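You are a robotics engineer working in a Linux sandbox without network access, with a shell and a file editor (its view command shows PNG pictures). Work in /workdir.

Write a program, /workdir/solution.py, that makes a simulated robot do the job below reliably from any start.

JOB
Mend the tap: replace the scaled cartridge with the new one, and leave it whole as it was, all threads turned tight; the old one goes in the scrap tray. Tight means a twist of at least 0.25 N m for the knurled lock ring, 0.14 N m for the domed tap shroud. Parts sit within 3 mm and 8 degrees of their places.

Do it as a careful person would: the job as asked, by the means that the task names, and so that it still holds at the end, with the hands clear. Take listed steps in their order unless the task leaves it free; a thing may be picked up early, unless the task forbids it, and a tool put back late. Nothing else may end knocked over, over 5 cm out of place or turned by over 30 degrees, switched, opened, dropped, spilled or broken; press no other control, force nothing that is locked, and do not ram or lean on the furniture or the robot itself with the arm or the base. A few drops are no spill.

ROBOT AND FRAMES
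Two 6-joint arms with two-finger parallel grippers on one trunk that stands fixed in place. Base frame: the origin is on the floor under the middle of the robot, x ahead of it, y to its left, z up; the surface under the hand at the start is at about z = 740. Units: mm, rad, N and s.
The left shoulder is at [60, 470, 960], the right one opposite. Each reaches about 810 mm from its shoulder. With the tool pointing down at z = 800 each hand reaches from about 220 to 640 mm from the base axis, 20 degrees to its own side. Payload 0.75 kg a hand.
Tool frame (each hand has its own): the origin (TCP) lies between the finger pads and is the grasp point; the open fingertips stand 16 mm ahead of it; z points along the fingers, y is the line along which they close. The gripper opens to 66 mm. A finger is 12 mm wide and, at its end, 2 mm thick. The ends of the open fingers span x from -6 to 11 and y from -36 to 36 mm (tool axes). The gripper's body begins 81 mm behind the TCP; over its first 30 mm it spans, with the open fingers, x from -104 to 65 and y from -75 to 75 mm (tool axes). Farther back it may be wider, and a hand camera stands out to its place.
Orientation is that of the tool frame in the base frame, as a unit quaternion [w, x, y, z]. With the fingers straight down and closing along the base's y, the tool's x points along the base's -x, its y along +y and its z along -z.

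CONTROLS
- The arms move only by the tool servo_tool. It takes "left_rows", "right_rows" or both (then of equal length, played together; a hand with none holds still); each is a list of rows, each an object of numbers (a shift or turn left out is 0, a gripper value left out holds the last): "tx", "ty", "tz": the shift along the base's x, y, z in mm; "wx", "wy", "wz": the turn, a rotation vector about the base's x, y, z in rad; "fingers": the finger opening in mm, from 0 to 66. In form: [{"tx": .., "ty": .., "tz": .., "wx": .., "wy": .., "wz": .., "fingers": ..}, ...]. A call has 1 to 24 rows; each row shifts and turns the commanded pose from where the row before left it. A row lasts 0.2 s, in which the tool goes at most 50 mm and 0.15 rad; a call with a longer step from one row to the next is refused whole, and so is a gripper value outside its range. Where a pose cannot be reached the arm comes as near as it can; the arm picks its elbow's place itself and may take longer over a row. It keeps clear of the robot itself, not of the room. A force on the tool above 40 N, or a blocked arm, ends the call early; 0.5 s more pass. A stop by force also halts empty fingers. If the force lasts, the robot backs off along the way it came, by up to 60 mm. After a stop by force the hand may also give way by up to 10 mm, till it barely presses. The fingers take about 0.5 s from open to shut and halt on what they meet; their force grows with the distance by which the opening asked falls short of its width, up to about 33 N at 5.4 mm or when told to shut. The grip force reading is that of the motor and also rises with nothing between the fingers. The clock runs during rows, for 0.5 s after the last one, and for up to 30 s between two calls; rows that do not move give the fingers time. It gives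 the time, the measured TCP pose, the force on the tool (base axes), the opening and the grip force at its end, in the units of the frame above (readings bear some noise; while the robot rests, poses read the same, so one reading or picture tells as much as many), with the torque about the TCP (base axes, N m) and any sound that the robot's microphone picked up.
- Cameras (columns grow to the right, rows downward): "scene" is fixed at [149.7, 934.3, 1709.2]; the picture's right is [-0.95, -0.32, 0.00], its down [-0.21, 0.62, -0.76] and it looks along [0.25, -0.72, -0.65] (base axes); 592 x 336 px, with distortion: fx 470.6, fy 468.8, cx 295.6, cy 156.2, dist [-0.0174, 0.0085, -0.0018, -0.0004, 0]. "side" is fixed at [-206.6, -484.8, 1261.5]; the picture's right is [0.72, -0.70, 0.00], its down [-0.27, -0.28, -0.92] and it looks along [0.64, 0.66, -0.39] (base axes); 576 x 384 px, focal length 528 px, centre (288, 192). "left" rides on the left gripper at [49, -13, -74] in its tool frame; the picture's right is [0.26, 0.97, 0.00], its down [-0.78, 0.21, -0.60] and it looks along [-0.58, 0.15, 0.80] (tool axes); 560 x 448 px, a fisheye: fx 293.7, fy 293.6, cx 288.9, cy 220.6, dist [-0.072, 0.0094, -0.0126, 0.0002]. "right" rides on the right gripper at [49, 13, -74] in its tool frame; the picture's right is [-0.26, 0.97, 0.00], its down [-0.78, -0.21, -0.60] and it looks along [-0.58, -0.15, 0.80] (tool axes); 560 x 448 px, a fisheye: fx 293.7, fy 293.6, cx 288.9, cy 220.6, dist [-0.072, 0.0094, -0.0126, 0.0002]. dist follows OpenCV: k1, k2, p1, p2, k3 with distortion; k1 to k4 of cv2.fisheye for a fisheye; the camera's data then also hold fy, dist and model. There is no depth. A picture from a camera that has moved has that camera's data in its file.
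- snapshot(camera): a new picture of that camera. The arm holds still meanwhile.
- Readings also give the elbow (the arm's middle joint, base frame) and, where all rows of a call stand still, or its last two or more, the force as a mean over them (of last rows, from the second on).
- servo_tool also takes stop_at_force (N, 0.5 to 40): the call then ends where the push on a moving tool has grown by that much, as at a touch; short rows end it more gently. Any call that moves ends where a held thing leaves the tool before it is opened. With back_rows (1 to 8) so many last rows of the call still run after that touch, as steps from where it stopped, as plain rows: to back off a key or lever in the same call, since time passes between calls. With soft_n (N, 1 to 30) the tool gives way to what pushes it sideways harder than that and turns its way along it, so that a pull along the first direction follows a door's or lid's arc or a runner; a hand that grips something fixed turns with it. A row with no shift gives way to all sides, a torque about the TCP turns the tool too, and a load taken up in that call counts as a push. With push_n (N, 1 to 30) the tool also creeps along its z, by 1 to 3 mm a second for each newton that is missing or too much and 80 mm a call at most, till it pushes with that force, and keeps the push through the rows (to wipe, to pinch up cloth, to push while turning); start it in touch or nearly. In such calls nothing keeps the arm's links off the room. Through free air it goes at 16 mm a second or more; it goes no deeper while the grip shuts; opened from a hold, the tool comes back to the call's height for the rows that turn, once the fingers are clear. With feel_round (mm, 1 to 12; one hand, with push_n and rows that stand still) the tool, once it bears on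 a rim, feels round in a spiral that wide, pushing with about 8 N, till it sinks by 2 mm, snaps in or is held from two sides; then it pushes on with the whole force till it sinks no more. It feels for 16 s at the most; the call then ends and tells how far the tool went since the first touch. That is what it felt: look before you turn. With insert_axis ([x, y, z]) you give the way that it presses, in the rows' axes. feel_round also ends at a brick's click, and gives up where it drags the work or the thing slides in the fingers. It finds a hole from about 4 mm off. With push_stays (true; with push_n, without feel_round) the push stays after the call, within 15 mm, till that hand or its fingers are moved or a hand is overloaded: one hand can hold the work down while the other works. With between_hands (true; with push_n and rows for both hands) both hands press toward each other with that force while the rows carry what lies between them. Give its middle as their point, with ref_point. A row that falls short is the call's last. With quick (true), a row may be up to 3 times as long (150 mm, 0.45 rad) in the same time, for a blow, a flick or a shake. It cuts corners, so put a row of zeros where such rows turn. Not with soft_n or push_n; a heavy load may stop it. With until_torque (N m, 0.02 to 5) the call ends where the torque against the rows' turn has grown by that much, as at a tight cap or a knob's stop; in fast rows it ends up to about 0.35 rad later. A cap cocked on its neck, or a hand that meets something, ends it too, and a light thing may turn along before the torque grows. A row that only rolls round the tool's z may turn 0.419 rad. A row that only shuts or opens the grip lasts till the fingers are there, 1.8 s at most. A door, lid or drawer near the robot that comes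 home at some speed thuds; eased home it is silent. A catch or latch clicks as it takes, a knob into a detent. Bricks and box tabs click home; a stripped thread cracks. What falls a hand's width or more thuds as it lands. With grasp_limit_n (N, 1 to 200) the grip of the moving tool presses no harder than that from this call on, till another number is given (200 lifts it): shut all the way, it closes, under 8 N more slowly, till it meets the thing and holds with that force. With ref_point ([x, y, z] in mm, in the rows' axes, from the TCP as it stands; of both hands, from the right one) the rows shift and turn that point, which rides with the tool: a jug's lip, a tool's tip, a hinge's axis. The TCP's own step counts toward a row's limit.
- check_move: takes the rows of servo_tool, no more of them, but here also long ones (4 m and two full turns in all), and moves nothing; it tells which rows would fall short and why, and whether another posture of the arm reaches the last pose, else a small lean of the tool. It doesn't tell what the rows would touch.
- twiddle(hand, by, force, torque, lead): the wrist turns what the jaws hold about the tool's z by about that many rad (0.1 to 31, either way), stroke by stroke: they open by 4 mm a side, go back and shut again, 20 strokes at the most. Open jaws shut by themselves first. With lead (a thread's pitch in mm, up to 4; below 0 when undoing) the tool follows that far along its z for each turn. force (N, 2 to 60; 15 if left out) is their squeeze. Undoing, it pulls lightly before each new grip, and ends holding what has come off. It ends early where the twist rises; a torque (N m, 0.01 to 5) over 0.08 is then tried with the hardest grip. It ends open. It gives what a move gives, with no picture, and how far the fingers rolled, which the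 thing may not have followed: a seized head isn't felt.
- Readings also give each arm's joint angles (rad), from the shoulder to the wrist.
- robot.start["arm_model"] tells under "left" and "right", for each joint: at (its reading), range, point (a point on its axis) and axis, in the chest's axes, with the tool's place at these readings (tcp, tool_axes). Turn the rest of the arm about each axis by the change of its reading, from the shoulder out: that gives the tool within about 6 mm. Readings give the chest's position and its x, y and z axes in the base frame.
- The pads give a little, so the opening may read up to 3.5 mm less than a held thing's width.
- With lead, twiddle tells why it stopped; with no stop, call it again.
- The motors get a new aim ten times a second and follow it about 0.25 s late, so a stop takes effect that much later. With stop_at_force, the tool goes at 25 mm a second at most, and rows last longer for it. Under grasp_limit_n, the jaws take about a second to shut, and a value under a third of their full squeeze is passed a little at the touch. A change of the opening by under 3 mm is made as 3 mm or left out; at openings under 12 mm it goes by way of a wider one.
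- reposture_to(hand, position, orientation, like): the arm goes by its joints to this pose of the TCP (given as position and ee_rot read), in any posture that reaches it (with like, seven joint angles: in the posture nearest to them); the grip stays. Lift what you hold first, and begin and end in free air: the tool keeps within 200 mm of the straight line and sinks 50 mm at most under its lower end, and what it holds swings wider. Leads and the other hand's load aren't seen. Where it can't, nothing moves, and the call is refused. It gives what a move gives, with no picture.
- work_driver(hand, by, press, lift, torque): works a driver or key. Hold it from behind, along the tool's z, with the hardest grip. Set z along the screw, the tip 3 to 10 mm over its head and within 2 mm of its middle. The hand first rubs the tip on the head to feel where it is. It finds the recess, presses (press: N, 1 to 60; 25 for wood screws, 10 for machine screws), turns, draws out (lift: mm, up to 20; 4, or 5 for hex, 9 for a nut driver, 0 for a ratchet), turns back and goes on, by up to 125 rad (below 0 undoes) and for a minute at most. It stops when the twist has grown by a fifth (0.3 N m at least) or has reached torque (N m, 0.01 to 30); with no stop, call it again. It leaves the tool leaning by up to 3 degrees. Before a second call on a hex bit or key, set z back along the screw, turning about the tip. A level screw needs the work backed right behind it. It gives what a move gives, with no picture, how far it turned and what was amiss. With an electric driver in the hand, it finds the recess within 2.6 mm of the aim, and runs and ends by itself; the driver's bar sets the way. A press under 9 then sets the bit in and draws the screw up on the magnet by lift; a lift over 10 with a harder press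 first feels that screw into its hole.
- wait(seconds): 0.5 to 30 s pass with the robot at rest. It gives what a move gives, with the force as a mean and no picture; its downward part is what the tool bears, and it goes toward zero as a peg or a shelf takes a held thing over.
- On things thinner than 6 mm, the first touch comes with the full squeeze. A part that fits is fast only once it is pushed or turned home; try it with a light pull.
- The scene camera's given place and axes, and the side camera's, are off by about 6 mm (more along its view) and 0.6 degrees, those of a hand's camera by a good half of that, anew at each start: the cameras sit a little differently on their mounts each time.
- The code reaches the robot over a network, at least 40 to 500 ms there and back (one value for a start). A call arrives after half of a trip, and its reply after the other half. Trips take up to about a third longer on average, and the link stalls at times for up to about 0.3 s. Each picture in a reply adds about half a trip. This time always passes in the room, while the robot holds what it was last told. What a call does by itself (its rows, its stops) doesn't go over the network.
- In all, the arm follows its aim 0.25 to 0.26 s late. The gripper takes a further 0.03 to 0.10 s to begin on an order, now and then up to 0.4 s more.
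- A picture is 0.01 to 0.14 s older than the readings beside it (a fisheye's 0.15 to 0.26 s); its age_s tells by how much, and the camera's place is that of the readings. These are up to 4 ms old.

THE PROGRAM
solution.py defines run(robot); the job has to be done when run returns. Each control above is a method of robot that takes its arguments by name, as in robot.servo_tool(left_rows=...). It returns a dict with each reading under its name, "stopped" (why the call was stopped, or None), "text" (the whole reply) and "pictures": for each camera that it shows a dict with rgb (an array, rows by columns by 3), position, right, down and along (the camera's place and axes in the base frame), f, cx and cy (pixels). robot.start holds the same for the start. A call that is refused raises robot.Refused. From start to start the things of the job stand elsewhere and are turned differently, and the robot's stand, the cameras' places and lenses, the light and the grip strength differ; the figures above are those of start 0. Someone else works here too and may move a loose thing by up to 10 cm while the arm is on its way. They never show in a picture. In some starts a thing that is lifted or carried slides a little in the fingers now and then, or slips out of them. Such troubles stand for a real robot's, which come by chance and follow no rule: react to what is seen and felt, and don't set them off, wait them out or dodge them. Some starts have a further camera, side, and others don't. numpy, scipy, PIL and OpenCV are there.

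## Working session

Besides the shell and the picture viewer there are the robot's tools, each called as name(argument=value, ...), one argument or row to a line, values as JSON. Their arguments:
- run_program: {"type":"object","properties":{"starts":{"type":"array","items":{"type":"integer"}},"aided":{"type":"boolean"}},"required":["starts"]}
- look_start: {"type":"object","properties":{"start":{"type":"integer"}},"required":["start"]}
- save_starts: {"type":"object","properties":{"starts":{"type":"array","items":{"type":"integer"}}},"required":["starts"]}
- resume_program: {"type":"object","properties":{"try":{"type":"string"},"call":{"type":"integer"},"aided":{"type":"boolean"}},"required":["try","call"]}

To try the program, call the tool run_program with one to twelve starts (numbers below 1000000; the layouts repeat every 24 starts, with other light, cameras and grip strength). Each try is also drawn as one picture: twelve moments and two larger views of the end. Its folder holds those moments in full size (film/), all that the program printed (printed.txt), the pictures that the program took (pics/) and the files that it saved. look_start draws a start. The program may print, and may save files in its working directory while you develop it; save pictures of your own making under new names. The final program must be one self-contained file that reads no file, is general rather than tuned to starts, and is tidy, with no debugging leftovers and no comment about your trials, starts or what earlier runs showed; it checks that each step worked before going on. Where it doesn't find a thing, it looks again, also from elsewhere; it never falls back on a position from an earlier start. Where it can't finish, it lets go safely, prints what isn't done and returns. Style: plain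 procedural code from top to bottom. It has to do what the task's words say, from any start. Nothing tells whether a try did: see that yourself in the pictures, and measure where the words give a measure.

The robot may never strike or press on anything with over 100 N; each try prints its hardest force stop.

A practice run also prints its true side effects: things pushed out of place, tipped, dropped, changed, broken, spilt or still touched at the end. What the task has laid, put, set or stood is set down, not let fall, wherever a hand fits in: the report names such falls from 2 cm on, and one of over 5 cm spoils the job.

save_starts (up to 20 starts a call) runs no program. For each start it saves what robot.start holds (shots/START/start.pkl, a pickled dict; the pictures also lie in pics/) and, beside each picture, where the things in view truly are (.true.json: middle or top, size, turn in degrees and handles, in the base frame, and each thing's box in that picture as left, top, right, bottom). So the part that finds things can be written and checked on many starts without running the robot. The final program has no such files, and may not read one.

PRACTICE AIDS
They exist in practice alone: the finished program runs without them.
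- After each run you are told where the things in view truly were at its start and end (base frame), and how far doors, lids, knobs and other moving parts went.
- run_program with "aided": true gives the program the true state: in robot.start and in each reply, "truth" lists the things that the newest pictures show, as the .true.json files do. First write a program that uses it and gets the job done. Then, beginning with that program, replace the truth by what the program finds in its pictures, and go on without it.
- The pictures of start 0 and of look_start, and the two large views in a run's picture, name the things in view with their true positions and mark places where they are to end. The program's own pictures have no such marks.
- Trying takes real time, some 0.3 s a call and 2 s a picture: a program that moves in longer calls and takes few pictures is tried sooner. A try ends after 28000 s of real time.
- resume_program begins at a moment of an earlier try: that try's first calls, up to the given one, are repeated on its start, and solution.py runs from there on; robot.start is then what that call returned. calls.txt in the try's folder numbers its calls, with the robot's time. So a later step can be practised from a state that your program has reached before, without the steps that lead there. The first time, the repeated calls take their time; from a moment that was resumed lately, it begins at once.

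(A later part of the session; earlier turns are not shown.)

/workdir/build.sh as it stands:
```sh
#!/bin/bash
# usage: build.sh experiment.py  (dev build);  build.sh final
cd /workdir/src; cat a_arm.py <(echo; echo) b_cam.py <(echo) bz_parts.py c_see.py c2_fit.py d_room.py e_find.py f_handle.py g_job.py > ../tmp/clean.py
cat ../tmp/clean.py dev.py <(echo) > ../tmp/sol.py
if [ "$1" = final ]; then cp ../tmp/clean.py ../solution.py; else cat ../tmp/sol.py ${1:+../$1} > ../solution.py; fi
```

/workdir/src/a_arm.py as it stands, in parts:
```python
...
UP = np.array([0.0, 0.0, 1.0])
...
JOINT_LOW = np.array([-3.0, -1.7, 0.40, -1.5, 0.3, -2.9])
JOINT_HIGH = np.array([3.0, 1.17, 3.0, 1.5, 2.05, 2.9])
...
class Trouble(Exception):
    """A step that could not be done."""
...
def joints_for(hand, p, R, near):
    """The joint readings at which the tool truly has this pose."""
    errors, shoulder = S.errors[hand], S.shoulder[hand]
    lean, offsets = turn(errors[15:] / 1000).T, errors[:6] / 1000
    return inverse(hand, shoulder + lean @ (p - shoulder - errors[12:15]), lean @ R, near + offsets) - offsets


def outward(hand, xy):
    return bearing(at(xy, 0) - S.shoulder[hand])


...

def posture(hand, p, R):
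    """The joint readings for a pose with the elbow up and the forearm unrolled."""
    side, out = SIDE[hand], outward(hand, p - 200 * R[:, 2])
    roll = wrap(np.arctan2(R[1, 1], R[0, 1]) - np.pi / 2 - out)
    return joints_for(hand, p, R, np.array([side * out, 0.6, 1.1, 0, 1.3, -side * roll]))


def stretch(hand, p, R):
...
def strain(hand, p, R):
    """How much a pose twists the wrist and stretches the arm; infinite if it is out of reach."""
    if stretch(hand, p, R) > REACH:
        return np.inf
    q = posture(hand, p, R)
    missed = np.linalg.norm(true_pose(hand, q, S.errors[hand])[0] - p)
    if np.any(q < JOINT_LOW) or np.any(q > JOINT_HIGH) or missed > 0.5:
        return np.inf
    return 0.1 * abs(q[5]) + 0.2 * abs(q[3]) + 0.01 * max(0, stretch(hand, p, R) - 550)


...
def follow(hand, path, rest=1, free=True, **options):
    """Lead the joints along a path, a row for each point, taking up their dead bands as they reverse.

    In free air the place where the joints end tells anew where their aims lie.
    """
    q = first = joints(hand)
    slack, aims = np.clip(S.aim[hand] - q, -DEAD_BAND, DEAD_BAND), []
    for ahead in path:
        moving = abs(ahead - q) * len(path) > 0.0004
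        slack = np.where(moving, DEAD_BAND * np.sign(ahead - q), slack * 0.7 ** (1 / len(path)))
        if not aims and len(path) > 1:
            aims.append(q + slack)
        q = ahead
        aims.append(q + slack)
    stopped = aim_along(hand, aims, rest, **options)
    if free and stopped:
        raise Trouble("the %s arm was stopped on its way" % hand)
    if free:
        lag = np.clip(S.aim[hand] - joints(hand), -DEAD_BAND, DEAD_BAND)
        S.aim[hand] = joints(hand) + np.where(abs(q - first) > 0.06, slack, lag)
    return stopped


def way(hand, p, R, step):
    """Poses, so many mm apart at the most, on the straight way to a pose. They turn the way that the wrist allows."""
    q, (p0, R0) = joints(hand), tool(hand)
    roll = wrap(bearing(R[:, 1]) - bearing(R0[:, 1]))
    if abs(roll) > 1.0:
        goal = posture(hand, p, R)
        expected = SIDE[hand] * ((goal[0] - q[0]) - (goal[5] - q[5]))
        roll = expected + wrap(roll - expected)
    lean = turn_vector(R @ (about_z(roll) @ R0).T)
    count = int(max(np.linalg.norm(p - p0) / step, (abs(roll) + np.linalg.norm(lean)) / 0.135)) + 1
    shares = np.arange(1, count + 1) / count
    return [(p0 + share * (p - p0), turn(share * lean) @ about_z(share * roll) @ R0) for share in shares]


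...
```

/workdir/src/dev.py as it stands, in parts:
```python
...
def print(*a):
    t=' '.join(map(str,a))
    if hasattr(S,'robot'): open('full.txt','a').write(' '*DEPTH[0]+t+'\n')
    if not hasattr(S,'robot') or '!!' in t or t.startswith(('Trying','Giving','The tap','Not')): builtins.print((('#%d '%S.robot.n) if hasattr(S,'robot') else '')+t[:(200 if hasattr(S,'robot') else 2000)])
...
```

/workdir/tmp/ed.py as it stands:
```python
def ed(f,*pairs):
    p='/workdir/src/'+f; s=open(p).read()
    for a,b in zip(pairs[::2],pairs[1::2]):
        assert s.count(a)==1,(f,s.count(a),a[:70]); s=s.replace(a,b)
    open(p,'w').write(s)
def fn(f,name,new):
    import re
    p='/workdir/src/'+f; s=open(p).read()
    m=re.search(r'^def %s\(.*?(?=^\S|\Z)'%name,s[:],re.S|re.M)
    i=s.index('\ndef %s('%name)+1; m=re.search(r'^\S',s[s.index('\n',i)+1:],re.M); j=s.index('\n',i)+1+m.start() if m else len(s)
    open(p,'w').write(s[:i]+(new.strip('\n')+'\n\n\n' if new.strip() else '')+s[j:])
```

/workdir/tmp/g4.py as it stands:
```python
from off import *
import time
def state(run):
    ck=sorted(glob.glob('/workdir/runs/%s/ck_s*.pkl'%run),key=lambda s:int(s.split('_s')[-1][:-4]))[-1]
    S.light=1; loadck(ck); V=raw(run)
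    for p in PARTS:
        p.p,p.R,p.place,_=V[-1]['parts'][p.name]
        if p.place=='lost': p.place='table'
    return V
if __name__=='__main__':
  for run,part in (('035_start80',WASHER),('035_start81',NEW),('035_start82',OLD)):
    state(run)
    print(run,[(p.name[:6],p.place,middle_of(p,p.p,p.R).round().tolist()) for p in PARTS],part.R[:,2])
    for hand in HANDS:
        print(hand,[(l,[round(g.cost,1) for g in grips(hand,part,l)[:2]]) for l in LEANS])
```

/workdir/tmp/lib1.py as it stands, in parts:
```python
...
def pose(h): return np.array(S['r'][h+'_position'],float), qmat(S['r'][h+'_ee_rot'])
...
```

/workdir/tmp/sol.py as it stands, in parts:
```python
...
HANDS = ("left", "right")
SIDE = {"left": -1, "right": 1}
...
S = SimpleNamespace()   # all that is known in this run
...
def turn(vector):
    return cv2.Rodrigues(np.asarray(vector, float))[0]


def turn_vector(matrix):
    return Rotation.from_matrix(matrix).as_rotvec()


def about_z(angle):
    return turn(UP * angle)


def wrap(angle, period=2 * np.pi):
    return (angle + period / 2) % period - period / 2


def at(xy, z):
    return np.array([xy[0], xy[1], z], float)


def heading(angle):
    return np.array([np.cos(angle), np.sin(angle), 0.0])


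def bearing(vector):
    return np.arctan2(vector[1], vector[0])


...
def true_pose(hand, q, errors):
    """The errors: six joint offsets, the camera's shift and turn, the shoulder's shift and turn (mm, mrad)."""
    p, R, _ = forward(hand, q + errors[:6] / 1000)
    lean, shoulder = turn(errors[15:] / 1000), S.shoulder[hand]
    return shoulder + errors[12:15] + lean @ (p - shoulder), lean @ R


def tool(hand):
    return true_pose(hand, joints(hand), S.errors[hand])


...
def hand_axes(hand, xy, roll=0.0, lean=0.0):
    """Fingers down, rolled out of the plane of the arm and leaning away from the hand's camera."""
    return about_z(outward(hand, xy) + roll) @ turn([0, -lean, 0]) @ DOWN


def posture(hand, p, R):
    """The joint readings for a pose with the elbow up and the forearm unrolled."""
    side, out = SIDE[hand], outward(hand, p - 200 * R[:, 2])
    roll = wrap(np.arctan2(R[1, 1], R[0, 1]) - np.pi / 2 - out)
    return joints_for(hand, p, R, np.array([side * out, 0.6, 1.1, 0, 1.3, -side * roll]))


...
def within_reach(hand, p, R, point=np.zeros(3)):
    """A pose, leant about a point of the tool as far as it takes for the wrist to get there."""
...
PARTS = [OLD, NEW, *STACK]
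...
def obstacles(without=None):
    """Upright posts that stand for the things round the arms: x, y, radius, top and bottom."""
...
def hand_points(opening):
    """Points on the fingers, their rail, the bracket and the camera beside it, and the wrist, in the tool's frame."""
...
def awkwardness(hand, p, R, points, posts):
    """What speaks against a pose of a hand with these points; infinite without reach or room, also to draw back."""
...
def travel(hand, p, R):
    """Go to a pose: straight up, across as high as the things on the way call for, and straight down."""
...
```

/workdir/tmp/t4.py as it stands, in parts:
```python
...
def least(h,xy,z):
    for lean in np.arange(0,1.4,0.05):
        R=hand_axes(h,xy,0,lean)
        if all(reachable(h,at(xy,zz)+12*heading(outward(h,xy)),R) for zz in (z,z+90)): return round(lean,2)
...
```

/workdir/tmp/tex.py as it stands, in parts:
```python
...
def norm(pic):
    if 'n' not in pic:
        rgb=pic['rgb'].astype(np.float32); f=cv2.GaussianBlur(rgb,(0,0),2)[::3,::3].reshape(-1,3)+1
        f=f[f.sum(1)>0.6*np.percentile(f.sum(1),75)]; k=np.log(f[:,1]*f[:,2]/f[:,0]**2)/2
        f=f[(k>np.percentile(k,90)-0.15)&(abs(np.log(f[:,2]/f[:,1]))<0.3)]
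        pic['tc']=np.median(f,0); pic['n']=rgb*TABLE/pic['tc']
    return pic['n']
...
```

```bash
cd /workdir; ./build.sh; cat > tmp/w1.py <<'E'
from g4 import *
state('052_start101')
rng=np.random.default_rng(int(sys.argv[2]) if len(sys.argv)>2 else 0)
Q={}
def joints(hand): return Q[hand]
def width_of(hand): return 60
HARD_LO=np.array([-3.05,-1.8,0.035,-3.05,-1.83,-3.05]); HARD_HI=np.array([3.05,1.22,3.1,3.05,2.199,3.05])
PATH=[]
def follow(hand,path,**k):
    PATH.extend(path); Q[hand]=path[-1]
def way_old(hand, p, R, step):
    q, (p0, R0) = joints(hand), tool(hand)
    roll = wrap(bearing(R[:, 1]) - bearing(R0[:, 1]))
    if abs(roll) > 1.0:
        goal = posture(hand, p, R)
        expected = SIDE[hand] * ((goal[0] - q[0]) - (goal[5] - q[5]))
        roll = expected + wrap(roll - expected)
    lean = turn_vector(R @ (about_z(roll) @ R0).T)
    count = int(max(np.linalg.norm(p - p0) / step, (abs(roll) + np.linalg.norm(lean)) / 0.135)) + 1
    shares = np.arange(1, count + 1) / count
    return [(p0 + share * (p - p0), turn(share * lean) @ about_z(share * roll) @ R0) for share in shares]
def way_new(hand, p, R, step):
    q, (p0, R0) = joints(hand), tool(hand)
    change = posture(hand, *within_reach(hand, p, R)) - q
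    count = int(max(np.linalg.norm(p - p0) / step, np.linalg.norm(change[[0,3,4,5]]) / 0.135)) + 1
    rest = turn_vector(R @ true_pose(hand, q + change, S.errors[hand])[1].T)
    shares = np.arange(1, count + 1) / count
    return [(p0 + s * (p - p0), turn(s*rest) @ true_pose(hand, q + s * change, S.errors[hand])[1]) for s in shares]
def sample_pose(hand,near=None):
    while True:
        xy=np.array([rng.uniform(200,680),-SIDE[hand]*rng.uniform(-100,700)]) if near is None else near+rng.normal(0,10,2)
        lean=rng.choice([0,0,rng.uniform(0,0.92),rng.uniform(0.6,0.92),rng.uniform(0.6,0.92)])
        R=turn(heading(rng.uniform(0,6.3))*lean)@hand_axes(hand,xy,rng.uniform(-3.1,3.1))
        p=at(xy,rng.uniform(760,810))
        if np.isfinite(awkwardness(hand,p,R,hand_points(60),obstacles())): return p,R
for part in PARTS: part.place='lost'
S.load={h:None for h in HANDS}
N=int(sys.argv[1]); res={}
cases=[]
for i in range(N):
    hand=HANDS[i%4==0]; a=sample_pose(hand); b=sample_pose(hand,a[0][:2] if i%3==0 else None); cases.append((hand,a,b))
for name,w in (('old',way_old),('new',way_new)):
    way=w; bad=0; rows=[]; worst=[]
    for hand,a,b in cases:
        Q[hand]=posture(hand,*a); PATH.clear(); travel(hand,*b); P=np.array(PATH)
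        out=np.maximum(HARD_LO-P,P-HARD_HI).max(0); off=abs(P[-1]-posture(hand,*b)).max(); jump=abs(np.diff(P,axis=0)).max() if len(P)>1 else 0
        rows.append(len(P)); worst.append([P[:,4].min(),P[:,4].max(),abs(P[:,3]).max(),abs(P[:,5]).max(),P[:,2].max(),jump])
        if out.max()>0 or off>0.05:
            bad+=1
            if name=='new' or bad<6: print(name,hand,a[0].round(),b[0].round(),'out',out.clip(0).round(2),'off %.2f'%off,posture(hand,*a),posture(hand,*b))
    worst=np.array(worst); print(name,'bad',bad,'of',N,'rows',np.mean(rows),'min q4',np.sort(worst[:,0])[:4],'max',[np.sort(worst[:,k])[-3:] for k in range(1,6)])
E
cd tmp; time python w1.py 600
```

```text
Traceback (most recent call last):
  File "/workdir/tmp/w1.py", line 45, in <module>
    Q[hand]=posture(hand,*a); PATH.clear(); travel(hand,*b); P=np.array(PATH)
                                            ~~~~~~^^^^^^^^^
  File "<string>", line 985, in travel
  File "<string>", line 121, in tool
  File "<string>", line 110, in joints
  File "<string>", line 105, in read_pose
AttributeError: 'types.SimpleNamespace' object has no attribute 'reading'

real	0m9.640s
user	0m8.382s
sys	0m0.256s
```

```bash
cd /workdir/tmp; python - <<'E'
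s=open('w1.py').read()
s=s.replace("for part in PARTS: part.place='lost'","import off as O\nO.joints=joints; O.width_of=width_of; O.follow=follow\nfor part in PARTS: part.place='lost'").replace("way=w; bad=0","O.way=w; bad=0")
open('w1.py','w').write(s)
E
time python w1.py 600
```

```text
old right [ 418. -659.  773.] [317.  51. 797.] out [0.   0.   0.   0.   0.   1.02] off 6.28 [-0.48  0.51  1.89 -0.05  0.77  2.35] [ 1.13  1.03  0.76 -0.04  1.38 -2.21]
old left [386. 504. 777.] [532. 691. 804.] out [0.   0.   0.   3.22 0.   0.79] off 6.28 [ 0.17  0.74  1.72 -0.45  1.46  2.51] [-0.44  0.77  1.25  0.02  1.14 -2.49]
old left [404. 427. 761.] [390. 429. 776.] out [0.   0.   0.   0.   0.   0.55] off 6.28 [ 0.12  0.43  2.12  0.02  0.62 -2.63] [0.12 0.36 2.17 0.02 0.64 2.68]
old left [406. 332. 789.] [400. 329. 764.] out [0.   0.   0.   0.   0.22 0.  ] off 0.00 [ 0.71  0.43  2.23 -1.22  0.73 -1.12] [0.16 0.76 1.63 0.48 1.36 1.6 ]
old left [272. 220. 808.] [267. 209. 766.] out [0.   0.   0.   3.26 0.   0.44] off 6.28 [ 0.81  0.68  1.61  0.12  1.6  -2.27] [0.9  0.38 2.17 0.03 0.61 2.8 ]
old bad 31 of 600 rows 25.6 min q4 [-2.64 -1.27  0.05  0.05] max [array([ 2.5 ,  2.81, 15.14]), array([ 6.35,  6.5 , 12.72]), array([ 4.77, 49.62, 57.63]), array([2.8 , 2.84, 2.86]), array([1.71, 8.46, 9.15])]
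new bad 0 of 600 rows 24.828333333333333 min q4 [0.3  0.31 0.31 0.33] max [array([1.97, 1.98, 2.  ]), array([1.41, 1.46, 1.48]), array([2.89, 2.89, 3.04]), array([2.73, 2.74, 2.77]), array([0.23, 0.24, 0.26])]
real	0m44.822s
user	0m42.354s
sys	0m0.123s
```

```bash
cd /workdir/tmp; cp -r ../src ../src_bak_0330; python - <<'E'
from ed import *
fn('a_arm.py','posture','''
def posture(hand, p, R):
    """The joint readings for a pose with the elbow up, the forearm unrolled and the wrist rolled least."""
    side, out = SIDE[hand], outward(hand, p - 200 * R[:, 2])
    roll = wrap(bearing(R[:, 1]) - np.pi / 2 - out)
    return wrap(joints_for(hand, p, R, np.array([side * out, 0.6, 1.1, 0, 1.3, -side * roll])))
''')
fn('a_arm.py','way','''
def way(hand, p, R, step):
    """Poses, so many mm apart at the most, on the straight way to a pose.

    They turn as the tool does when all joints move evenly, which keeps the wrist inside its range.
    """
    q, start, errors = joints(hand), tool(hand)[0], S.errors[hand]
    change = posture(hand, *within_reach(hand, p, R)) - q
    rest = turn_vector(R @ true_pose(hand, q + change, errors)[1].T)
    count = int(max(np.linalg.norm(p - start) / step, np.linalg.norm(change[3:]) / 0.135)) + 1
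    return [(start + share * (p - start), turn(share * rest) @ true_pose(hand, q + share * change, errors)[1])
            for share in np.arange(1, count + 1) / count]
''')
ed('a_arm.py','''    if free and stopped:
        raise Trouble("the %s arm was stopped on its way" % hand)
''','''    if free and (stopped or abs(joints(hand) - q).max() > 0.2):
        S.aim[hand] = joints(hand)
        raise Trouble("the %s arm did not get where it was sent" % hand)
''')
E
cd ..; ./build.sh; cd tmp; python - <<'E'
s=open('w1.py').read()
s=s.replace("for name,w in (('old',way_old),('new',way_new)):","for name,w in (('new',O.way),):")
s+='''
# short moves: how far does the orientation stray from the even turn?
dev=[]
for hand,a,b in cases:
    Q[hand]=posture(hand,*a)
    for d in (UP*25,UP*110,-a[1][:,2]*50):
        dev.append(max(np.linalg.norm(turn_vector(R@a[1].T)) for p,R in O.way(hand,a[0]+d,a[1],4)))
dev=np.array(dev).reshape(-1,3); print('stray max',dev.max(0).round(4)*1000,'median',np.median(dev,0).round(4)*1000)
'''
open('w2.py','w').write(s)
E
time python w2.py 1500 3
python - <<'E'
# how far did joints end from their path's end in earlier runs? (free moves) -- not logged; use commanded vs reached via text
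E
```

```text
new left [202. 659. 798.] [189. 672. 802.] out [0.   0.   0.   0.   0.   5.57] off 0.00 [-1.16  0.01  2.73  1.13  0.33  2.58] [-1.    0.07  2.51  0.01  0.59 -2.33]
new right [ 385. -408.  795.] [ 402. -413.  786.] out [0.   0.   0.   0.   0.   0.25] off 0.00 [ 0.22  0.8   1.51 -0.07  1.72 -0.64] [ 0.55  0.39  2.37 -1.46  0.7  -2.88]
new bad 2 of 1500 rows 24.775333333333332 min q4 [0.3  0.32 0.33 0.33] max [array([1.99, 2.01, 2.06]), array([1.49, 1.49, 1.49]), array([2.9 , 3.3 , 8.62]), array([2.7 , 2.73, 2.73]), array([0.23, 0.26, 0.28])]
stray max [   8.2 3120.7   28.2] median [0.  0.4 0.1]
real	1m50.872s
user	1m29.224s
sys	0m0.295s
```

```bash
cd /workdir/tmp; python - <<'E'
from ed import *
ed('a_arm.py','''    if np.any(q < JOINT_LOW) or np.any(q > JOINT_HIGH) or missed > 0.5:
''','''    if np.any(q < JOINT_LOW) or np.any(q > JOINT_HIGH) or abs(q[5]) + 0.4 * abs(q[3]) > 3.0 or missed > 0.5:
''')
E
cd ..; ./build.sh; cd tmp; (python w2.py 1500 3 > w2a.txt & python w2.py 1500 4 > w2b.txt; wait); cat w2a.txt w2b.txt; cd ..; grep -n "turned in\|Trying\|drop\|!!" runs/052_start103/full.txt runs/052_start98/full.txt | cut -c1-170
```

```text
new right [ 207. -506.  792.] [324.   5. 766.] out [0.   0.   0.   0.   0.   0.08] off 0.00 [-0.23 -0.12  2.83 -0.05  0.45  2.89] [ 1.08  0.91  1.11 -0.04  1.14  2.25]
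new bad 1 of 1500 rows 23.914 min q4 [0.3  0.31 0.32 0.33] max [array([2.01, 2.01, 2.01]), array([1.47, 1.49, 1.49]), array([2.9 , 2.9 , 3.13]), array([2.74, 2.78, 2.81]), array([0.25, 0.27, 0.27])]
stray max [ 2.7 45.8 13.3] median [0.  0.4 0.1]
new bad 0 of 1500 rows 23.560666666666666 min q4 [0.31 0.33 0.34 0.34] max [array([1.98, 1.99, 2.  ]), array([1.47, 1.47, 1.48]), array([2.88, 2.89, 2.9 ]), array([2.76, 2.76, 2.8 ]), array([0.25, 0.25, 0.26])]
stray max [ 6.6 81.7 21.3] median [0.  0.4 0.1]
runs/052_start103/full.txt:16:  !! drop shroud [-60. 134. 106.]
runs/052_start103/full.txt:18:Trying again: slip.
runs/052_start103/full.txt:23:!!  at table [-145.  103.   24.] tilt 180 180
runs/052_start103/full.txt:29:  !! drop hot limi [-50. 114. 106.]
runs/052_start103/full.txt:31:Trying again: slip.
runs/052_start103/full.txt:36:!!  at table [-43. 113.   4.] tilt 0 0
runs/052_start103/full.txt:78:    !! drop new cart [-84. 110. 106.]
runs/052_start103/full.txt:80:Trying again: slip.
runs/052_start103/full.txt:85:!!  at table [-82. 105.  39.] tilt 0 0
runs/052_start103/full.txt:91: !!  at table [-82. 105.  39.] tilt 0 0
runs/052_start103/full.txt:105:Trying again: the thrust washer is not where it was.
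runs/052_start103/full.txt:127:Trying again: the thrust washer has turned in the fingers.
runs/052_start103/full.txt:131:  !! drop thrust w [ 10. 178. 100.]
runs/052_start103/full.txt:133:Trying again: slip.
runs/052_start103/full.txt:138:!!  at table [ 13. 173.   3.] tilt 0 0
runs/052_start103/full.txt:149:Trying again: the thrust washer has turned in the fingers.
runs/052_start103/full.txt:158:!!  at table [  9. 218.   3.] tilt 0 0
runs/052_start103/full.txt:169:Trying again: the thrust washer has turned in the fingers.
runs/052_start103/full.txt:173:  !! drop thrust w [  4. 132. 102.]
runs/052_start103/full.txt:175:Trying again: slip.
runs/052_start103/full.txt:180:!!  at table [ 17. 117.   3.] tilt 0 180
runs/052_start103/full.txt:213: !! drop hot limi [-13.  33. 186.]
runs/052_start103/full.txt:215:Trying again: slip.
runs/052_start103/full.txt:221:!!  at table [ 76. 128.   4.] tilt 0 0
runs/052_start103/full.txt:233:    !!  at table [-78. 186.   4.] tilt 0 0
runs/052_start103/full.txt:254:    !! drop shroud [-113.  127.  154.]
runs/052_start103/full.txt:256:Trying again: slip.
runs/052_start103/full.txt:261:!!  at table [-119.  -11.   24.] tilt 0 0
runs/052_start98/full.txt:16:  !! drop shroud [-93. 169. 109.]
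runs/052_start98/full.txt:18:Trying again: slip.
runs/052_start98/full.txt:23:!!  at table [-95. 151.  24.] tilt 0 0
runs/052_start98/full.txt:48:  !! drop scaled c [-63. -68. 102.]
runs/052_start98/full.txt:49:Trying again: slip.
runs/052_start98/full.txt:54:!!  at table [-111. -121.   17.] tilt 90 90
runs/052_start98/full.txt:68:    !!  at table [   4. -276.   43.] tilt 0 0
runs/052_start98/full.txt:88:Trying again: the part slipped out of the fingers.
runs/052_start98/full.txt:152:Trying again: the part slipped out of the fingers.
runs/052_start98/full.txt:174: !! drop new cart [ 42. 201. 102.]
runs/052_start98/full.txt:176:Trying again: slip.
runs/052_start98/full.txt:181:!!  at table [ 97. 216.  16.] tilt 92 90
runs/052_start98/full.txt:187: !!  at table [ 98. 215.  17.] tilt 91 90
runs/052_start98/full.txt:197:    !!  at table [ 48. 237.  17.] tilt 91 90
runs/052_start98/full.txt:201: !!  at table [ 48. 237.  17.] tilt 91 90
runs/052_start98/full.txt:212: !!  at table [ 49. 237.  39.] tilt 0 0
runs/052_start98/full.txt:215: !! drop new cart [  9.  45. 143.]
runs/052_start98/full.txt:216:Trying again: slip.
runs/052_start98/full.txt:222:!!  at table [-192.    6.   17.] tilt 90 90
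runs/052_start98/full.txt:228: !!  at table [-192.    6.   17.] tilt 90 90
runs/052_start98/full.txt:238:    !!  at table [ 50. 238.  17.] tilt 90 90
runs/052_start98/full.txt:242: !!  at table [ 50. 238.  17.] tilt 90 90
runs/052_start98/full.txt:252:    !!  at table [ 49. 239.  17.] tilt 90 90
runs/052_start98/full.txt:256: !!  at table [ 49. 239.  17.] tilt 90 90
runs/052_start98/full.txt:266:    !!  at table [ 46. 240.  17.] tilt 91 90
runs/052_start98/full.txt:270: !!  at table [ 46. 240.  17.] tilt 91 90
runs/052_start98/full.txt:280:    !!  at table [ 44. 240.  16.] tilt 92 90
runs/052_start98/full.txt:284: !!  at table [ 44. 240.  17.] tilt 92 90
runs/052_start98/full.txt:292:Trying again: the new cartridge cannot be stood upright.
runs/052_start98/full.txt:297:!!  at table [ 48. 237.  39.] tilt 0 0
runs/052_start98/full.txt:303: !!  at table [ 48. 237.  39.] tilt 0 0
runs/052_start98/full.txt:317:Trying again: the thrust washer is not where it was.
runs/052_start98/full.txt:343: !! drop lock rin [-63. 109. 110.]
runs/052_start98/full.txt:345:Trying again: slip.
runs/052_start98/full.txt:350:!!  at table [-122.   79.   24.] tilt 90 90
runs/052_start98/full.txt:357:Trying again: the lock ring is not where it was.
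runs/052_start98/full.txt:364:!!  at table [-117.   -8.   24.] tilt 90 90
runs/052_start98/full.txt:376:    !!  at table [-145.  245.   24.] tilt 91 90
runs/052_start98/full.txt:386:    !!  at table [-147.  250.   14.] tilt 0 0
runs/052_start98/full.txt:411:Trying again: the part slipped out of the fingers.
runs/052_start98/full.txt:416:!!  at table [-91. 148.  24.] tilt 0 0
```

```bash
cd /workdir; sed -n 183,303p runs/052_start98/full.txt | grep -v "fit_near(\|search(\|take_off" | cut -c1-190
```

```text
   fit fit_near new cartridge v123 OK e 0.52 c 0.82 mid [569.  346.5 757. ] tilt 90.8 moved [ 0.3 -0.4  0.6] | true d [-0.8  0.8  2. ] tilt 90
 !!  at table [ 98. 215.  17.] tilt 91 90
 ferry(new cartridge) #829
  carry(new cartridge, [[520. 370. 740.] [350.   0. 740.]]) #829
   pick_up(new cartridge, left lean 0.00 cost 2.1) #829
    fit locate new cartridge v124 OK e 0.59 c 0.82 mid [568.7 346.5 757.6] tilt 91.2 moved [-0.3 -0.   0.6] | true d [-0.5  0.8  1.4] tilt 90
   set_down(left, [520. 370. 740.]) #848
    fit see_load new cartridge v125 OK e 0.48 c 0.73 mid [516.6 372.5 778.4] tilt 86.8 moved [-1.6  0.4 -1.8] | true d [-0.2  0.2  1.6] tilt 86
      fit fit_near new cartridge v128 OK e 0.54 c 0.83 mid [519.9 367.9 756.9] tilt 90.7 moved [-0.9 -2.  -1.5] | true d [-0.5 -0.2  2.1] tilt 90
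    !!  at table [ 48. 237.  17.] tilt 91 90
   fit fit_near new cartridge v131 OK e 0.55 c 0.83 mid [519.8 367.8 756.8] tilt 91.0 moved [-0.  -0.1 -0.1] | true d [-0.5 -0.1  2.2] tilt 90
 !!  at table [ 48. 237.  17.] tilt 91 90
 ferry(new cartridge) #884
  carry(new cartridge, [[520. 370. 740.] [350.   0. 740.]]) #884
   pick_up(new cartridge, left lean 0.80 cost 1.6) #884
    fit locate new cartridge v132 OK e 0.53 c 0.84 mid [519.6 366.6 757.2] tilt 90.2 moved [-0.2 -1.2  0.3] | true d [-0.3  1.1  1.8] tilt 90
   set_down(left, [520. 370. 740.]) #900
    fit see_load new cartridge v133 OK e 0.46 c 0.55 mid [518.  369.4 804.9] tilt 1.3 moved [-0.8 -1.   0.6] | true d [0.3 0.3 1.1] tilt 0 dyaw -179
    fit locate new cartridge v134 OK e 0.53 c 0.86 mid [520.2 368.5 779. ] tilt 0.0 moved [-0.2 -0.3  0. ] | true d [ 0.1  0.1 -0. ] tilt 0 dyaw -180
   fit fit_near new cartridge v137 OK e 0.49 c 0.87 mid [520.3 368.2 779.1] tilt 0.0 moved [ 0.1 -0.3  0.1] | true d [-0.   0.4 -0.1] tilt 0 dyaw 0
 !!  at table [ 49. 237.  39.] tilt 0 0
 pick_up(new cartridge, left lean 0.00 cost 0.3) #924
  fit locate new cartridge v138 OK e 0.48 c 0.90 mid [520.3 368.2 779. ] tilt 0.0 moved [ 0.   0.1 -0. ] | true d [-0.   0.4  0. ] tilt 0 dyaw 0
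 !! drop new cart [  9.  45. 143.]
Trying again: slip.
free_hand(left) #939
 fit found_on_tap new cartridge v141 NO e 0.18 c 0.00 mid [471.8 131.  864.7] tilt 0.3 moved [ -9.6 -43.  -58.3] | true d [-192.3    4.6 -108.7] tilt 90
  fit fit_near new cartridge v150 OK e 0.54 c 0.83 mid [279.9 136.6 756.9] tilt 90.5 moved [-201.4  -37.4 -166.2] | true d [-0.4 -1.1 -0.9] tilt 90
!!  at table [-192.    6.   17.] tilt 90 90
put_on(new cartridge) #985
   fit fit_near new cartridge v153 OK e 0.54 c 0.83 mid [280.  136.6 756.8] tilt 90.4 moved [ 0.1 -0.  -0.1] | true d [-0.5 -1.  -0.8] tilt 90
 !!  at table [-192.    6.   17.] tilt 90 90
 ferry(new cartridge) #995
  carry(new cartridge, [[520. 370. 740.] [350.   0. 740.]]) #995
   pick_up(new cartridge, left lean 0.00 cost 0.1) #995
    fit locate new cartridge v154 OK e 0.51 c 0.84 mid [280.1 136.7 756.7] tilt 89.1 moved [ 0.2  0.1 -0.1] | true d [-0.6 -1.1 -0.7] tilt 90
   set_down(left, [520. 370. 740.]) #1011
    fit see_load new cartridge v155 OK e 0.46 c 0.59 mid [520.4 368.6 782.6] tilt 90.2 moved [ 0.4 -0.4  0.4] | true d [ 1.9  0.  -0.6] tilt 91
      fit fit_near new cartridge v158 OK e 0.52 c 0.83 mid [521.3 369.2 756.9] tilt 89.8 moved [ 1.2 -0.1  0. ] | true d [ 1.1  0.5 -0.9] tilt 90
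    !!  at table [ 50. 238.  17.] tilt 90 90
   fit fit_near new cartridge v161 OK e 0.53 c 0.82 mid [521.3 369.1 757. ] tilt 90.2 moved [-0.  -0.   0.1] | true d [ 1.1  0.5 -1. ] tilt 90
 !!  at table [ 50. 238.  17.] tilt 90 90
 ferry(new cartridge) #1043
  carry(new cartridge, [[520. 370. 740.] [350.   0. 740.]]) #1043
   pick_up(new cartridge, left lean 0.00 cost 0.3) #1043
    fit locate new cartridge v162 OK e 0.58 c 0.83 mid [521.5 369.5 757.6] tilt 90.8 moved [0.2 0.3 0.7] | true d [ 0.8  0.2 -1.6] tilt 90
   set_down(left, [520. 370. 740.]) #1057
    fit see_load new cartridge v163 OK e 0.54 c 0.74 mid [517.7 370.3 778.6] tilt 89.5 moved [ 0.1 -0.4 -0. ] | true d [ 0.7 -0.6 -1.6] tilt 89
      fit fit_near new cartridge v166 OK e 0.53 c 0.82 mid [520.9 370.  757. ] tilt 90.0 moved [-1.1  0.5 -0.9] | true d [1.5 0.6 0. ] tilt 90
    !!  at table [ 49. 239.  17.] tilt 90 90
   fit fit_near new cartridge v169 OK e 0.53 c 0.82 mid [520.9 370.  757.1] tilt 90.0 moved [ 0.  -0.   0.1] | true d [ 1.4  0.7 -0.1] tilt 90
 !!  at table [ 49. 239.  17.] tilt 90 90
 ferry(new cartridge) #1093
  carry(new cartridge, [[520. 370. 740.] [350.   0. 740.]]) #1093
   pick_up(new cartridge, left lean 0.00 cost 0.3) #1093
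    fit locate new cartridge v170 OK e 0.53 c 0.83 mid [520.8 370.3 756.9] tilt 88.7 moved [-0.1  0.3 -0.1] | true d [1.6 0.3 0.1] tilt 90
   set_down(left, [520. 370. 740.]) #1105
    fit see_load new cartridge v171 OK e 0.45 c 0.54 mid [515.1 370.3 775.8] tilt 90.4 moved [-0.8  0.3  0.2] | true d [ 1.3  0.4 -0.8] tilt 91
      fit fit_near new cartridge v174 OK e 0.52 c 0.82 mid [517.3 371.1 756.8] tilt 90.7 moved [-4.   1.8 -0.9] | true d [1.1 0.6 0.2] tilt 90
    !!  at table [ 46. 240.  17.] tilt 91 90
   fit fit_near new cartridge v177 OK e 0.53 c 0.82 mid [517.2 371.1 756.6] tilt 91.2 moved [-0.  -0.  -0.3] | true d [1.1 0.6 0.4] tilt 90
 !!  at table [ 46. 240.  17.] tilt 91 90
 ferry(new cartridge) #1138
  carry(new cartridge, [[520. 370. 740.] [350.   0. 740.]]) #1138
   pick_up(new cartridge, left lean 0.00 cost 0.3) #1138
    fit locate new cartridge v178 OK e 0.49 c 0.83 mid [517.4 371.5 756.2] tilt 89.9 moved [ 0.2  0.4 -0.4] | true d [1.  0.2 0.8] tilt 90
   set_down(left, [520. 370. 740.]) #1152
    fit see_load new cartridge v179 OK e 0.42 c 0.58 mid [516.9 373.1 783.1] tilt 90.0 moved [-0.4  0.   0.4] | true d [ 1.5 -0.4 -0.1] tilt 90
      fit fit_near new cartridge v182 OK e 0.51 c 0.83 mid [515.8 371.  756.5] tilt 91.8 moved [-3.   0.5  0.2] | true d [-1.5  0.8  0.5] tilt 90
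    !!  at table [ 44. 240.  16.] tilt 92 90
   fit fit_near new cartridge v185 OK e 0.53 c 0.84 mid [515.9 370.9 756.7] tilt 92.0 moved [ 0.1 -0.   0.2] | true d [-1.6  0.8  0.3] tilt 90
 !!  at table [ 44. 240.  17.] tilt 92 90
 ferry(new cartridge) #1188
  carry(new cartridge, [[520. 370. 740.] [350.   0. 740.]]) #1188
   pick_up(new cartridge, left lean 0.80 cost 1.6) #1188
    fit locate new cartridge v186 OK e 0.55 c 0.89 mid [515.7 369.7 757. ] tilt 90.4 moved [-0.2 -1.2  0.4] | true d [-1.3  2.  -0. ] tilt 90
   set_down(left, [520. 370. 740.]) #1202
    fit see_load new cartridge v187 OK e 0.46 c 0.49 mid [520.5 371.5 802.5] tilt 1.5 moved [ 0.1 -1.   0.8] | true d [0.3 0.5 1.5] tilt 1 dyaw 89
    fit locate new cartridge v188 OK e 0.53 c 0.87 mid [519.2 368.7 779. ] tilt 0.0 moved [-1.6 -0.3 -0. ] | true d [0.3 0.2 0. ] tilt 0 dyaw 89
Trying again: the new cartridge cannot be stood upright.
free_hand(left) #1218
  fit fit_near new cartridge v191 OK e 0.49 c 0.86 mid [519.5 368.5 779.1] tilt 0.2 moved [ 0.3 -0.2  0.1] | true d [ 0.   0.4 -0.1] tilt 0 dyaw 0
!!  at table [ 48. 237.  39.] tilt 0 0
put_on(new cartridge) #1232
   fit fit_near new cartridge v194 OK e 0.48 c 0.86 mid [519.4 368.5 779.1] tilt 0.1 moved [-0.1  0.   0.1] | true d [ 0.1  0.4 -0.1] tilt 0 dyaw -0
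 !!  at table [ 48. 237.  39.] tilt 0 0
```

```bash
cd /workdir; sed -n 100,200p runs/052_start103/full.txt | grep -v "fit_near(\|search(\|take_off" | cut -c1-190; cat src/bz_parts.py
```

```text
CK s8 521
put_on(thrust washer) #521
 pick_up(thrust washer, left lean 0.00 cost 0.1) #521
  fit locate thrust washer v58 NO e 0.06 c 0.00 mid [477.5 348.3 743. ] tilt 0.0 moved [ 7.1 10.1  0. ] | true d [25.4 29.5 -0. ] tilt 0
Trying again: the thrust washer is not where it was.
free_hand(left) #526
  fit fit_near thrust washer v61 OK e 0.68 c 0.79 mid [502.6 377.6 744.5] tilt 6.5 moved [32.3 39.4  1.5] | true d [ 0.3  0.2 -1.5] tilt 0
put_on(thrust washer) #540
 ferry(thrust washer) #540
  carry(thrust washer, [[470. 340. 740.] [350.   0. 740.]]) #540
   pick_up(thrust washer, left lean 0.00 cost 0.0) #540
    fit locate thrust washer v62 OK e 0.68 c 0.83 mid [502.2 377.8 744.2] tilt 2.4 moved [-0.5  0.2 -0.2] | true d [ 0.7 -0.  -1.2] tilt 0
   set_down(left, [470. 340. 740.]) #552
    fit see_load thrust washer v63 OK e 0.60 c 0.50 mid [470.  341.7 766.1] tilt 1.5 moved [ 0.6  0.1 -0.4] | true d [ 0.2 -0.2 -1.1] tilt 2
    fit locate thrust washer v64 OK e 0.72 c 0.84 mid [470.8 342.2 743. ] tilt 0.0 moved [ 0.4 -0.2  0. ] | true d [ 0.4  0.2 -0. ] tilt 0
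 pick_up(thrust washer, left lean 0.00 cost 0.1) #564
  fit locate thrust washer v65 OK e 0.74 c 0.84 mid [470.7 342.3 743. ] tilt 0.0 moved [-0.   0.1  0. ] | true d [ 0.5  0.1 -0. ] tilt 0
 fit see_load thrust washer v66 OK e 0.48 c 0.33 mid [459.6 125.8 917.4] tilt 0.7 moved [0.5 1.7 0. ] | true d [ 0.4 -0.2 -0.4] tilt 0
 fit see_load thrust washer v67 OK e 0.56 c 0.31 mid [459.1 123.  892.8] tilt 0.3 moved [-0.2  0.  -0. ] | true d [-0.1 -0.4  0.2] tilt 1
 sink(thrust washer, [461. 123. 878.], R) #587
  -> False z-seat 16.1
 draw_off(thrust washer) #590
 fit see_load thrust washer v68 OK e 0.48 c 0.50 mid [459.4 123.1 914.9] tilt 22.6 moved [ 0.1 -0.  -1.2] | true d [-0.5 -0.5  1.1] tilt 25
Trying again: the thrust washer has turned in the fingers.
free_hand(left) #595
 draw_off(thrust washer) #596
 set_down(left, [470. 340. 740.]) #598
  !! drop thrust w [ 10. 178. 100.]
     ~#601 heard: thud
Trying again: slip.
free_hand(left) #602
  fit fit_near thrust washer v77 OK e 0.79 c 0.91 mid [471.8 296.4 743.4] tilt 0.5 moved [  6.6  -5.4 -97.3] | true d [-0.5  0.  -0.4] tilt 0
!!  at table [ 13. 173.   3.] tilt 0 0
put_on(thrust washer) #638
 pick_up(thrust washer, left lean 0.00 cost 0.5) #638
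  fit locate thrust washer v78 OK e 0.71 c 0.84 mid [471.7 296.2 743. ] tilt 0.0 moved [-0.1 -0.1  0. ] | true d [-0.4  0.2 -0. ] tilt 0
 fit see_load thrust washer v79 OK e 0.51 c 0.35 mid [459.1 123.3 915.2] tilt 0.5 moved [ 0.1 -0.3  0. ] | true d [-0.1 -0.7 -0.2] tilt 0
 fit see_load thrust washer v80 OK e 0.51 c 0.26 mid [458.7 123.7 891.6] tilt 0.4 moved [-0.  -0.2 -0. ] | true d [ 0.3 -0.1  0.4] tilt 1
 sink(thrust washer, [460. 124. 879.], R) #677
  -> False z-seat 16.0
 draw_off(thrust washer) #680
 fit see_load thrust washer v81 OK e 0.49 c 0.55 mid [461.  124.1 914.8] tilt 19.6 moved [ 1.2  0.4 -1.7] | true d [-1.  -0.5  3.2] tilt 23
Trying again: the thrust washer has turned in the fingers.
free_hand(left) #685
 draw_off(thrust washer) #686
 set_down(left, [470. 340. 740.]) #688
  fit see_load thrust washer v82 OK e 0.58 c 0.54 mid [466.7 339.7 766.6] tilt 3.7 moved [-0.5 -0.4 -0. ] | true d [-1.6 -0.2  2.4] tilt 7
  fit locate thrust washer v83 OK e 0.67 c 0.74 mid [467.9 341.9 743. ] tilt 0.0 moved [-1.1  0.3 -0. ] | true d [ 0.2 -0.5  0. ] tilt 0
  fit fit_near thrust washer v86 OK e 0.79 c 0.91 mid [468.1 341.9 743.5] tilt 0.9 moved [ 0.2 -0.1  0.5] | true d [ 0.  -0.4 -0.5] tilt 0
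!!  at table [  9. 218.   3.] tilt 0 0
put_on(thrust washer) #713
 pick_up(thrust washer, left lean 0.00 cost 0.1) #713
  fit locate thrust washer v87 OK e 0.70 c 0.84 mid [468.2 341.8 743. ] tilt 0.0 moved [ 0. -0.  0.] | true d [ 0.  -0.4 -0. ] tilt 0
 fit see_load thrust washer v88 OK e 0.49 c 0.35 mid [459.2 126.7 915.2] tilt 0.4 moved [-0.1  2.2 -0. ] | true d [-0.1 -0.2 -0.2] tilt 0
 fit see_load thrust washer v89 OK e 0.53 c 0.30 mid [459.1 124.2 892.6] tilt 0.7 moved [ 0.4  0.1 -0. ] | true d [-0.1 -0.6 -0.6] tilt 1
 sink(thrust washer, [461. 122. 878.], R) #739
  -> False z-seat 11.2
 draw_off(thrust washer) #744
 fit see_load thrust washer v90 OK e 0.45 c 0.41 mid [459.  123.8 919.2] tilt 23.1 moved [-0.2  0.2  3.1] | true d [-1.  -0.2  2.8] tilt 26
Trying again: the thrust washer has turned in the fingers.
free_hand(left) #753
 draw_off(thrust washer) #754
 set_down(left, [470. 340. 740.]) #756
  !! drop thrust w [  4. 132. 102.]
     ~#759 heard: thud
Trying again: slip.
free_hand(left) #760
  fit fit_near thrust washer v99 OK e 0.80 c 0.91 mid [476.3 241.1 743.3] tilt 0.3 moved [ 16.  -16.1 -98.1] | true d [-0.1  0.2 -0.3] tilt 180
!!  at table [ 17. 117.   3.] tilt 0 180
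put_on(thrust washer) #796
 ferry(thrust washer) #796
  carry(thrust washer, [[470. 340. 740.] [350.   0. 740.]]) #796
   pick_up(thrust washer, left lean 0.35 cost 1.0) #796
    fit locate thrust washer v100 OK e 0.68 c 0.69 mid [476.2 241.2 743. ] tilt 0.0 moved [-0.2  0.2 -0. ] | true d [0.1 0.1 0. ] tilt 180
   set_down(left, [470. 340. 740.]) #811
    fit see_load thrust washer v101 OK e 0.57 c 0.57 mid [469.1 339.4 766.4] tilt 3.0 moved [ 1.3  1.1 -0.2] | true d [ 0.1 -0.9 -0.4] tilt 177
    fit locate thrust washer v102 OK e 0.67 c 0.74 mid [468.9 337.3 743. ] tilt 0.0 moved [-0.5 -0.6 -0. ] | true d [0.2 0.1 0. ] tilt 180
 pick_up(thrust washer, left lean 0.00 cost 0.1) #824
  fit locate thrust washer v103 OK e 0.72 c 0.85 mid [469.  337.3 743. ] tilt 0.0 moved [ 0.1 -0.  -0. ] | true d [0.1 0.1 0. ] tilt 180
 fit see_load thrust washer v104 OK e 0.45 c 0.33 mid [458.1 123.  915.8] tilt 0.6 moved [ 0.1  0.  -0.1] | true d [-0.2 -0.4  0.2] tilt 180
 fit see_load thrust washer v105 OK e 0.47 c 0.26 mid [459.2 123.7 891.9] tilt 0.7 moved [-0.  -0.1  0.1] | true d [-0.2 -0.2  0.1] tilt 179
 sink(thrust washer, [461. 123. 879.], R) #854
  -> True z-seat -0.6
 fit found_on_tap thrust washer v108 OK e 0.38 c 0.40 mid [458.9 123.6 864. ] tilt 0.1 moved [-0.1  0.  -1. ] | true d [ 0.1 -0.   1. ] tilt 180
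CK s9 872
put_on(lock ring) #872
 pick_up(lock ring, left lean 0.00 cost 0.0) #872
# ---------------------------------------------------------------- the parts
def make_part(name, colour, profile, boxes=(), **figures):
    """A part is a turned profile (radius, height) and some boxes (two corners each).

    Its frame has its origin in the middle of its underside; its x points to the lever's bar or the cartridge's lug.
    seat, entry, clear: the height of its underside when it is home, starts to fit closely, and is clear of the tap.
    least_colour: so much of it shows its colour at least.
    sure_edges: nothing else shows so large a share of its edges.
    hold, width, squeeze: the height at which it is gripped, the opening there, and the force that it bears.
    margin: the fingertips stay this far above its underside.
    tipping: from this tilt it still falls back onto its underside.
    """
    profile, boxes = np.array(profile, float), np.reshape(boxes, (-1, 2, 3)).astype(float)
    section = cv2.fillPoly(np.zeros((400, 400), np.uint8), [np.int32(profile * 4 + 50)], 1)
    section[:, :50] = section[:, 50:51]
    hull = [circle(r, z, np.arange(0, 6.2, np.pi / 8)) for r, z in profile]
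    hull += [[(x, y, z) for x in spaced(*box[:, 0], 12) for y in box[:, 1] for z in box[:, 2]] for box in boxes]
    hull = np.vstack(hull)
    usual = dict(pitch=0.0, squeeze=200, margin=2.0, tipping=0.3, clear=918, least_colour=0.5, sure_edges=0.33)
    return SimpleNamespace(name=name, colour=colour, profile=profile, boxes=boxes, hull=hull,
                           radius=profile[:, 0].max(), height=hull[:, 2].max(),
                           section=cv2.erode(section, np.ones((5, 5))), **{**usual, **figures})


def spaced(start, end, spacing):
    count = int(np.linalg.norm(np.subtract(end, start)) / spacing) + 1
    return start + np.multiply.outer((np.arange(count) + 0.5) / count, np.subtract(end, start))


def circle(radius, height, angles):
    return np.stack(np.broadcast_arrays(radius * np.cos(angles), radius * np.sin(angles), height), -1)


CARTRIDGE = dict(profile=[(0, 0), (17.4, 0), (17.4, 8), (17.4, 35), (16.4, 36),
                          (11.9, 36), (11.9, 57), (10.8, 58), (0, 58)],
                 seat=826, entry=856, clear=872, hold=47, width=22.7, tipping=0.15)
STEM, LUG = [(-5, -5, 58), (5, 5, 76.8), (-4, -4, 77.9), (4, 4, 78)], [(16, -4, 20), (20.5, 4, 30)]
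OLD = make_part("scaled cartridge", "brown", boxes=STEM, **CARTRIDGE)
NEW = make_part("new cartridge", "blue", boxes=STEM + LUG, **CARTRIDGE)
WASHER = make_part("thrust washer", "white", [(12.3, 0), (19.5, 0), (19.5, 6), (12.3, 6)],
                   seat=862, entry=884, hold=3, width=37.0, squeeze=15, margin=0.7, tipping=0.7,
                   least_colour=0.2, sure_edges=0.6)
LOCK = make_part("lock ring", "brass", [(21, 0), (23.6, 0), (23.8, 27.7), (12.3, 27.7), (12.3, 23.5), (21, 23.5)],
                 seat=844.5, entry=868, hold=13, width=46.4, pitch=1.5)
LIMIT = make_part("hot limit ring", "red", [(12.4, 0), (16.9, 0), (16.9, 9), (12.4, 9)],
                  seat=872, entry=884, hold=4.5, width=32.4, squeeze=20, margin=3.0, tipping=0.7,
                  least_colour=0.25, sure_edges=0.56)
SHROUD = make_part("shroud", "chrome",
                   [(24.5, 0), (26.7, 0), (26.7, 35.3), (22.5, 44.3), (13.3, 47.2), (13.3, 34), (24.5, 34)],
                   seat=840, entry=872, hold=18, width=52.2, pitch=1.0, least_colour=0.22)
LEVER = make_part("lever", "chrome", [(0, 0), (20, 0), (20, 21), (17.2, 25), (0, 25)], [(18, -6.5, 14), (92, 6.5, 22)],
                  seat=889, entry=904, hold=12, width=38.1, tipping=0.75, least_colour=0.45, sure_edges=0.38)
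STACK = [WASHER, LOCK, LIMIT, SHROUD, LEVER]      # what sits on the cartridge, from the bottom up
PARTS = [OLD, NEW, *STACK]


def middle_of(part, p, R):
    return p + R[..., 2] * part.height / 2


def tilt_of(R):
    return np.arccos(np.clip(R[2, 2], -1, 1))


def inside(part, points):
    """Which of these points of a part's frame lie well within its material."""
    cell = np.clip(np.stack([points[..., 2], np.hypot(points[..., 0], points[..., 1])]) * 4 + 50.5, 0, 399).astype(int)
    within = part.section[cell[0], cell[1]] > 0
    for low, high in part.boxes:
        within |= np.all((points > low + 0.4) & (points < high - 0.4), -1)
    return within


def outline(part, eye, spacing=2.5):
    """What shows of a part from a point of its frame: edge points with tangents, and surface points with areas."""
    edges, skin = [], []
    for (r0, z0), (r1, z1) in zip(part.profile, np.roll(part.profile, -1, 0)):
        if r0:
            angles = spaced(0, 2 * np.pi, spacing / r0)
            edges.append(np.c_[circle(r0, z0, angles), circle(1, 0, angles + np.pi / 2)])
        length = np.hypot(z1 - z0, r1 - r0)
        outwards, upwards = (z1 - z0) / length, (r0 - r1) / length
        grazing = (r0 + upwards / outwards * (z0 - eye[2])) / (np.hypot(*eye[:2]) + 1e-9) if outwards > 0 else 2
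        for angle in bearing(eye) + np.arccos(grazing) * np.array([-1, 1]) if abs(grazing) < 1 else ():
            line = spaced(circle(r0, z0, angle), circle(r1, z1, angle), spacing)
            edges.append(np.c_[line, np.tile(circle(r1 - r0, z1 - z0, angle) / length, (len(line), 1))])
        rings = spaced((r0, z0), (r1, z1), 2 * spacing)
        for r, z in rings[rings[:, 0] > 0]:
            angles = spaced(0, 2 * np.pi, 2 * spacing / r)
            area = length / len(rings) * 2 * np.pi * r / len(angles)
            skin.append(np.c_[circle(r, z, angles), area * circle(outwards, upwards, angles)])
    for box in part.boxes:
        for axis, along in enumerate(np.diag(box[1] - box[0])):
            for a, b in ((0, 0), (0, 1), (1, 0), (1, 1)):
                start = box[np.roll([0, a, b], axis), [0, 1, 2]]
                line = spaced(start, start + along, spacing)
                edges.append(np.c_[line, np.tile(np.eye(3)[axis], (len(line), 1))])
    if part is LEVER:
        line = spaced((22, 0, 18), (92, 0, 18), 2 * spacing)
        skin.append(np.c_[line, np.tile(20 * spacing * eye / np.linalg.norm(eye), (len(line), 1))])

    def seen(rows, first):
        rays = (eye - rows[:, :3]) / np.linalg.norm(eye - rows[:, :3], axis=1, keepdims=True)
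        steps = np.r_[0:4:0.7, 4:60:1.5]
        return ~inside(part, rows[:, None, :3] + steps[steps >= first, None] * rays[:, None]).any(1), rays

    edges, skin = np.vstack(edges), np.vstack(skin)
    shown, rays = seen(skin, 8 if part is LEVER else 0)
    area = (skin[:, 3:] * rays).sum(1)
    edges, shown = edges[seen(edges, 0)[0]], shown & (area > 0)
    return edges[:, :3], edges[:, 3:], skin[shown, :3], area[shown]
```

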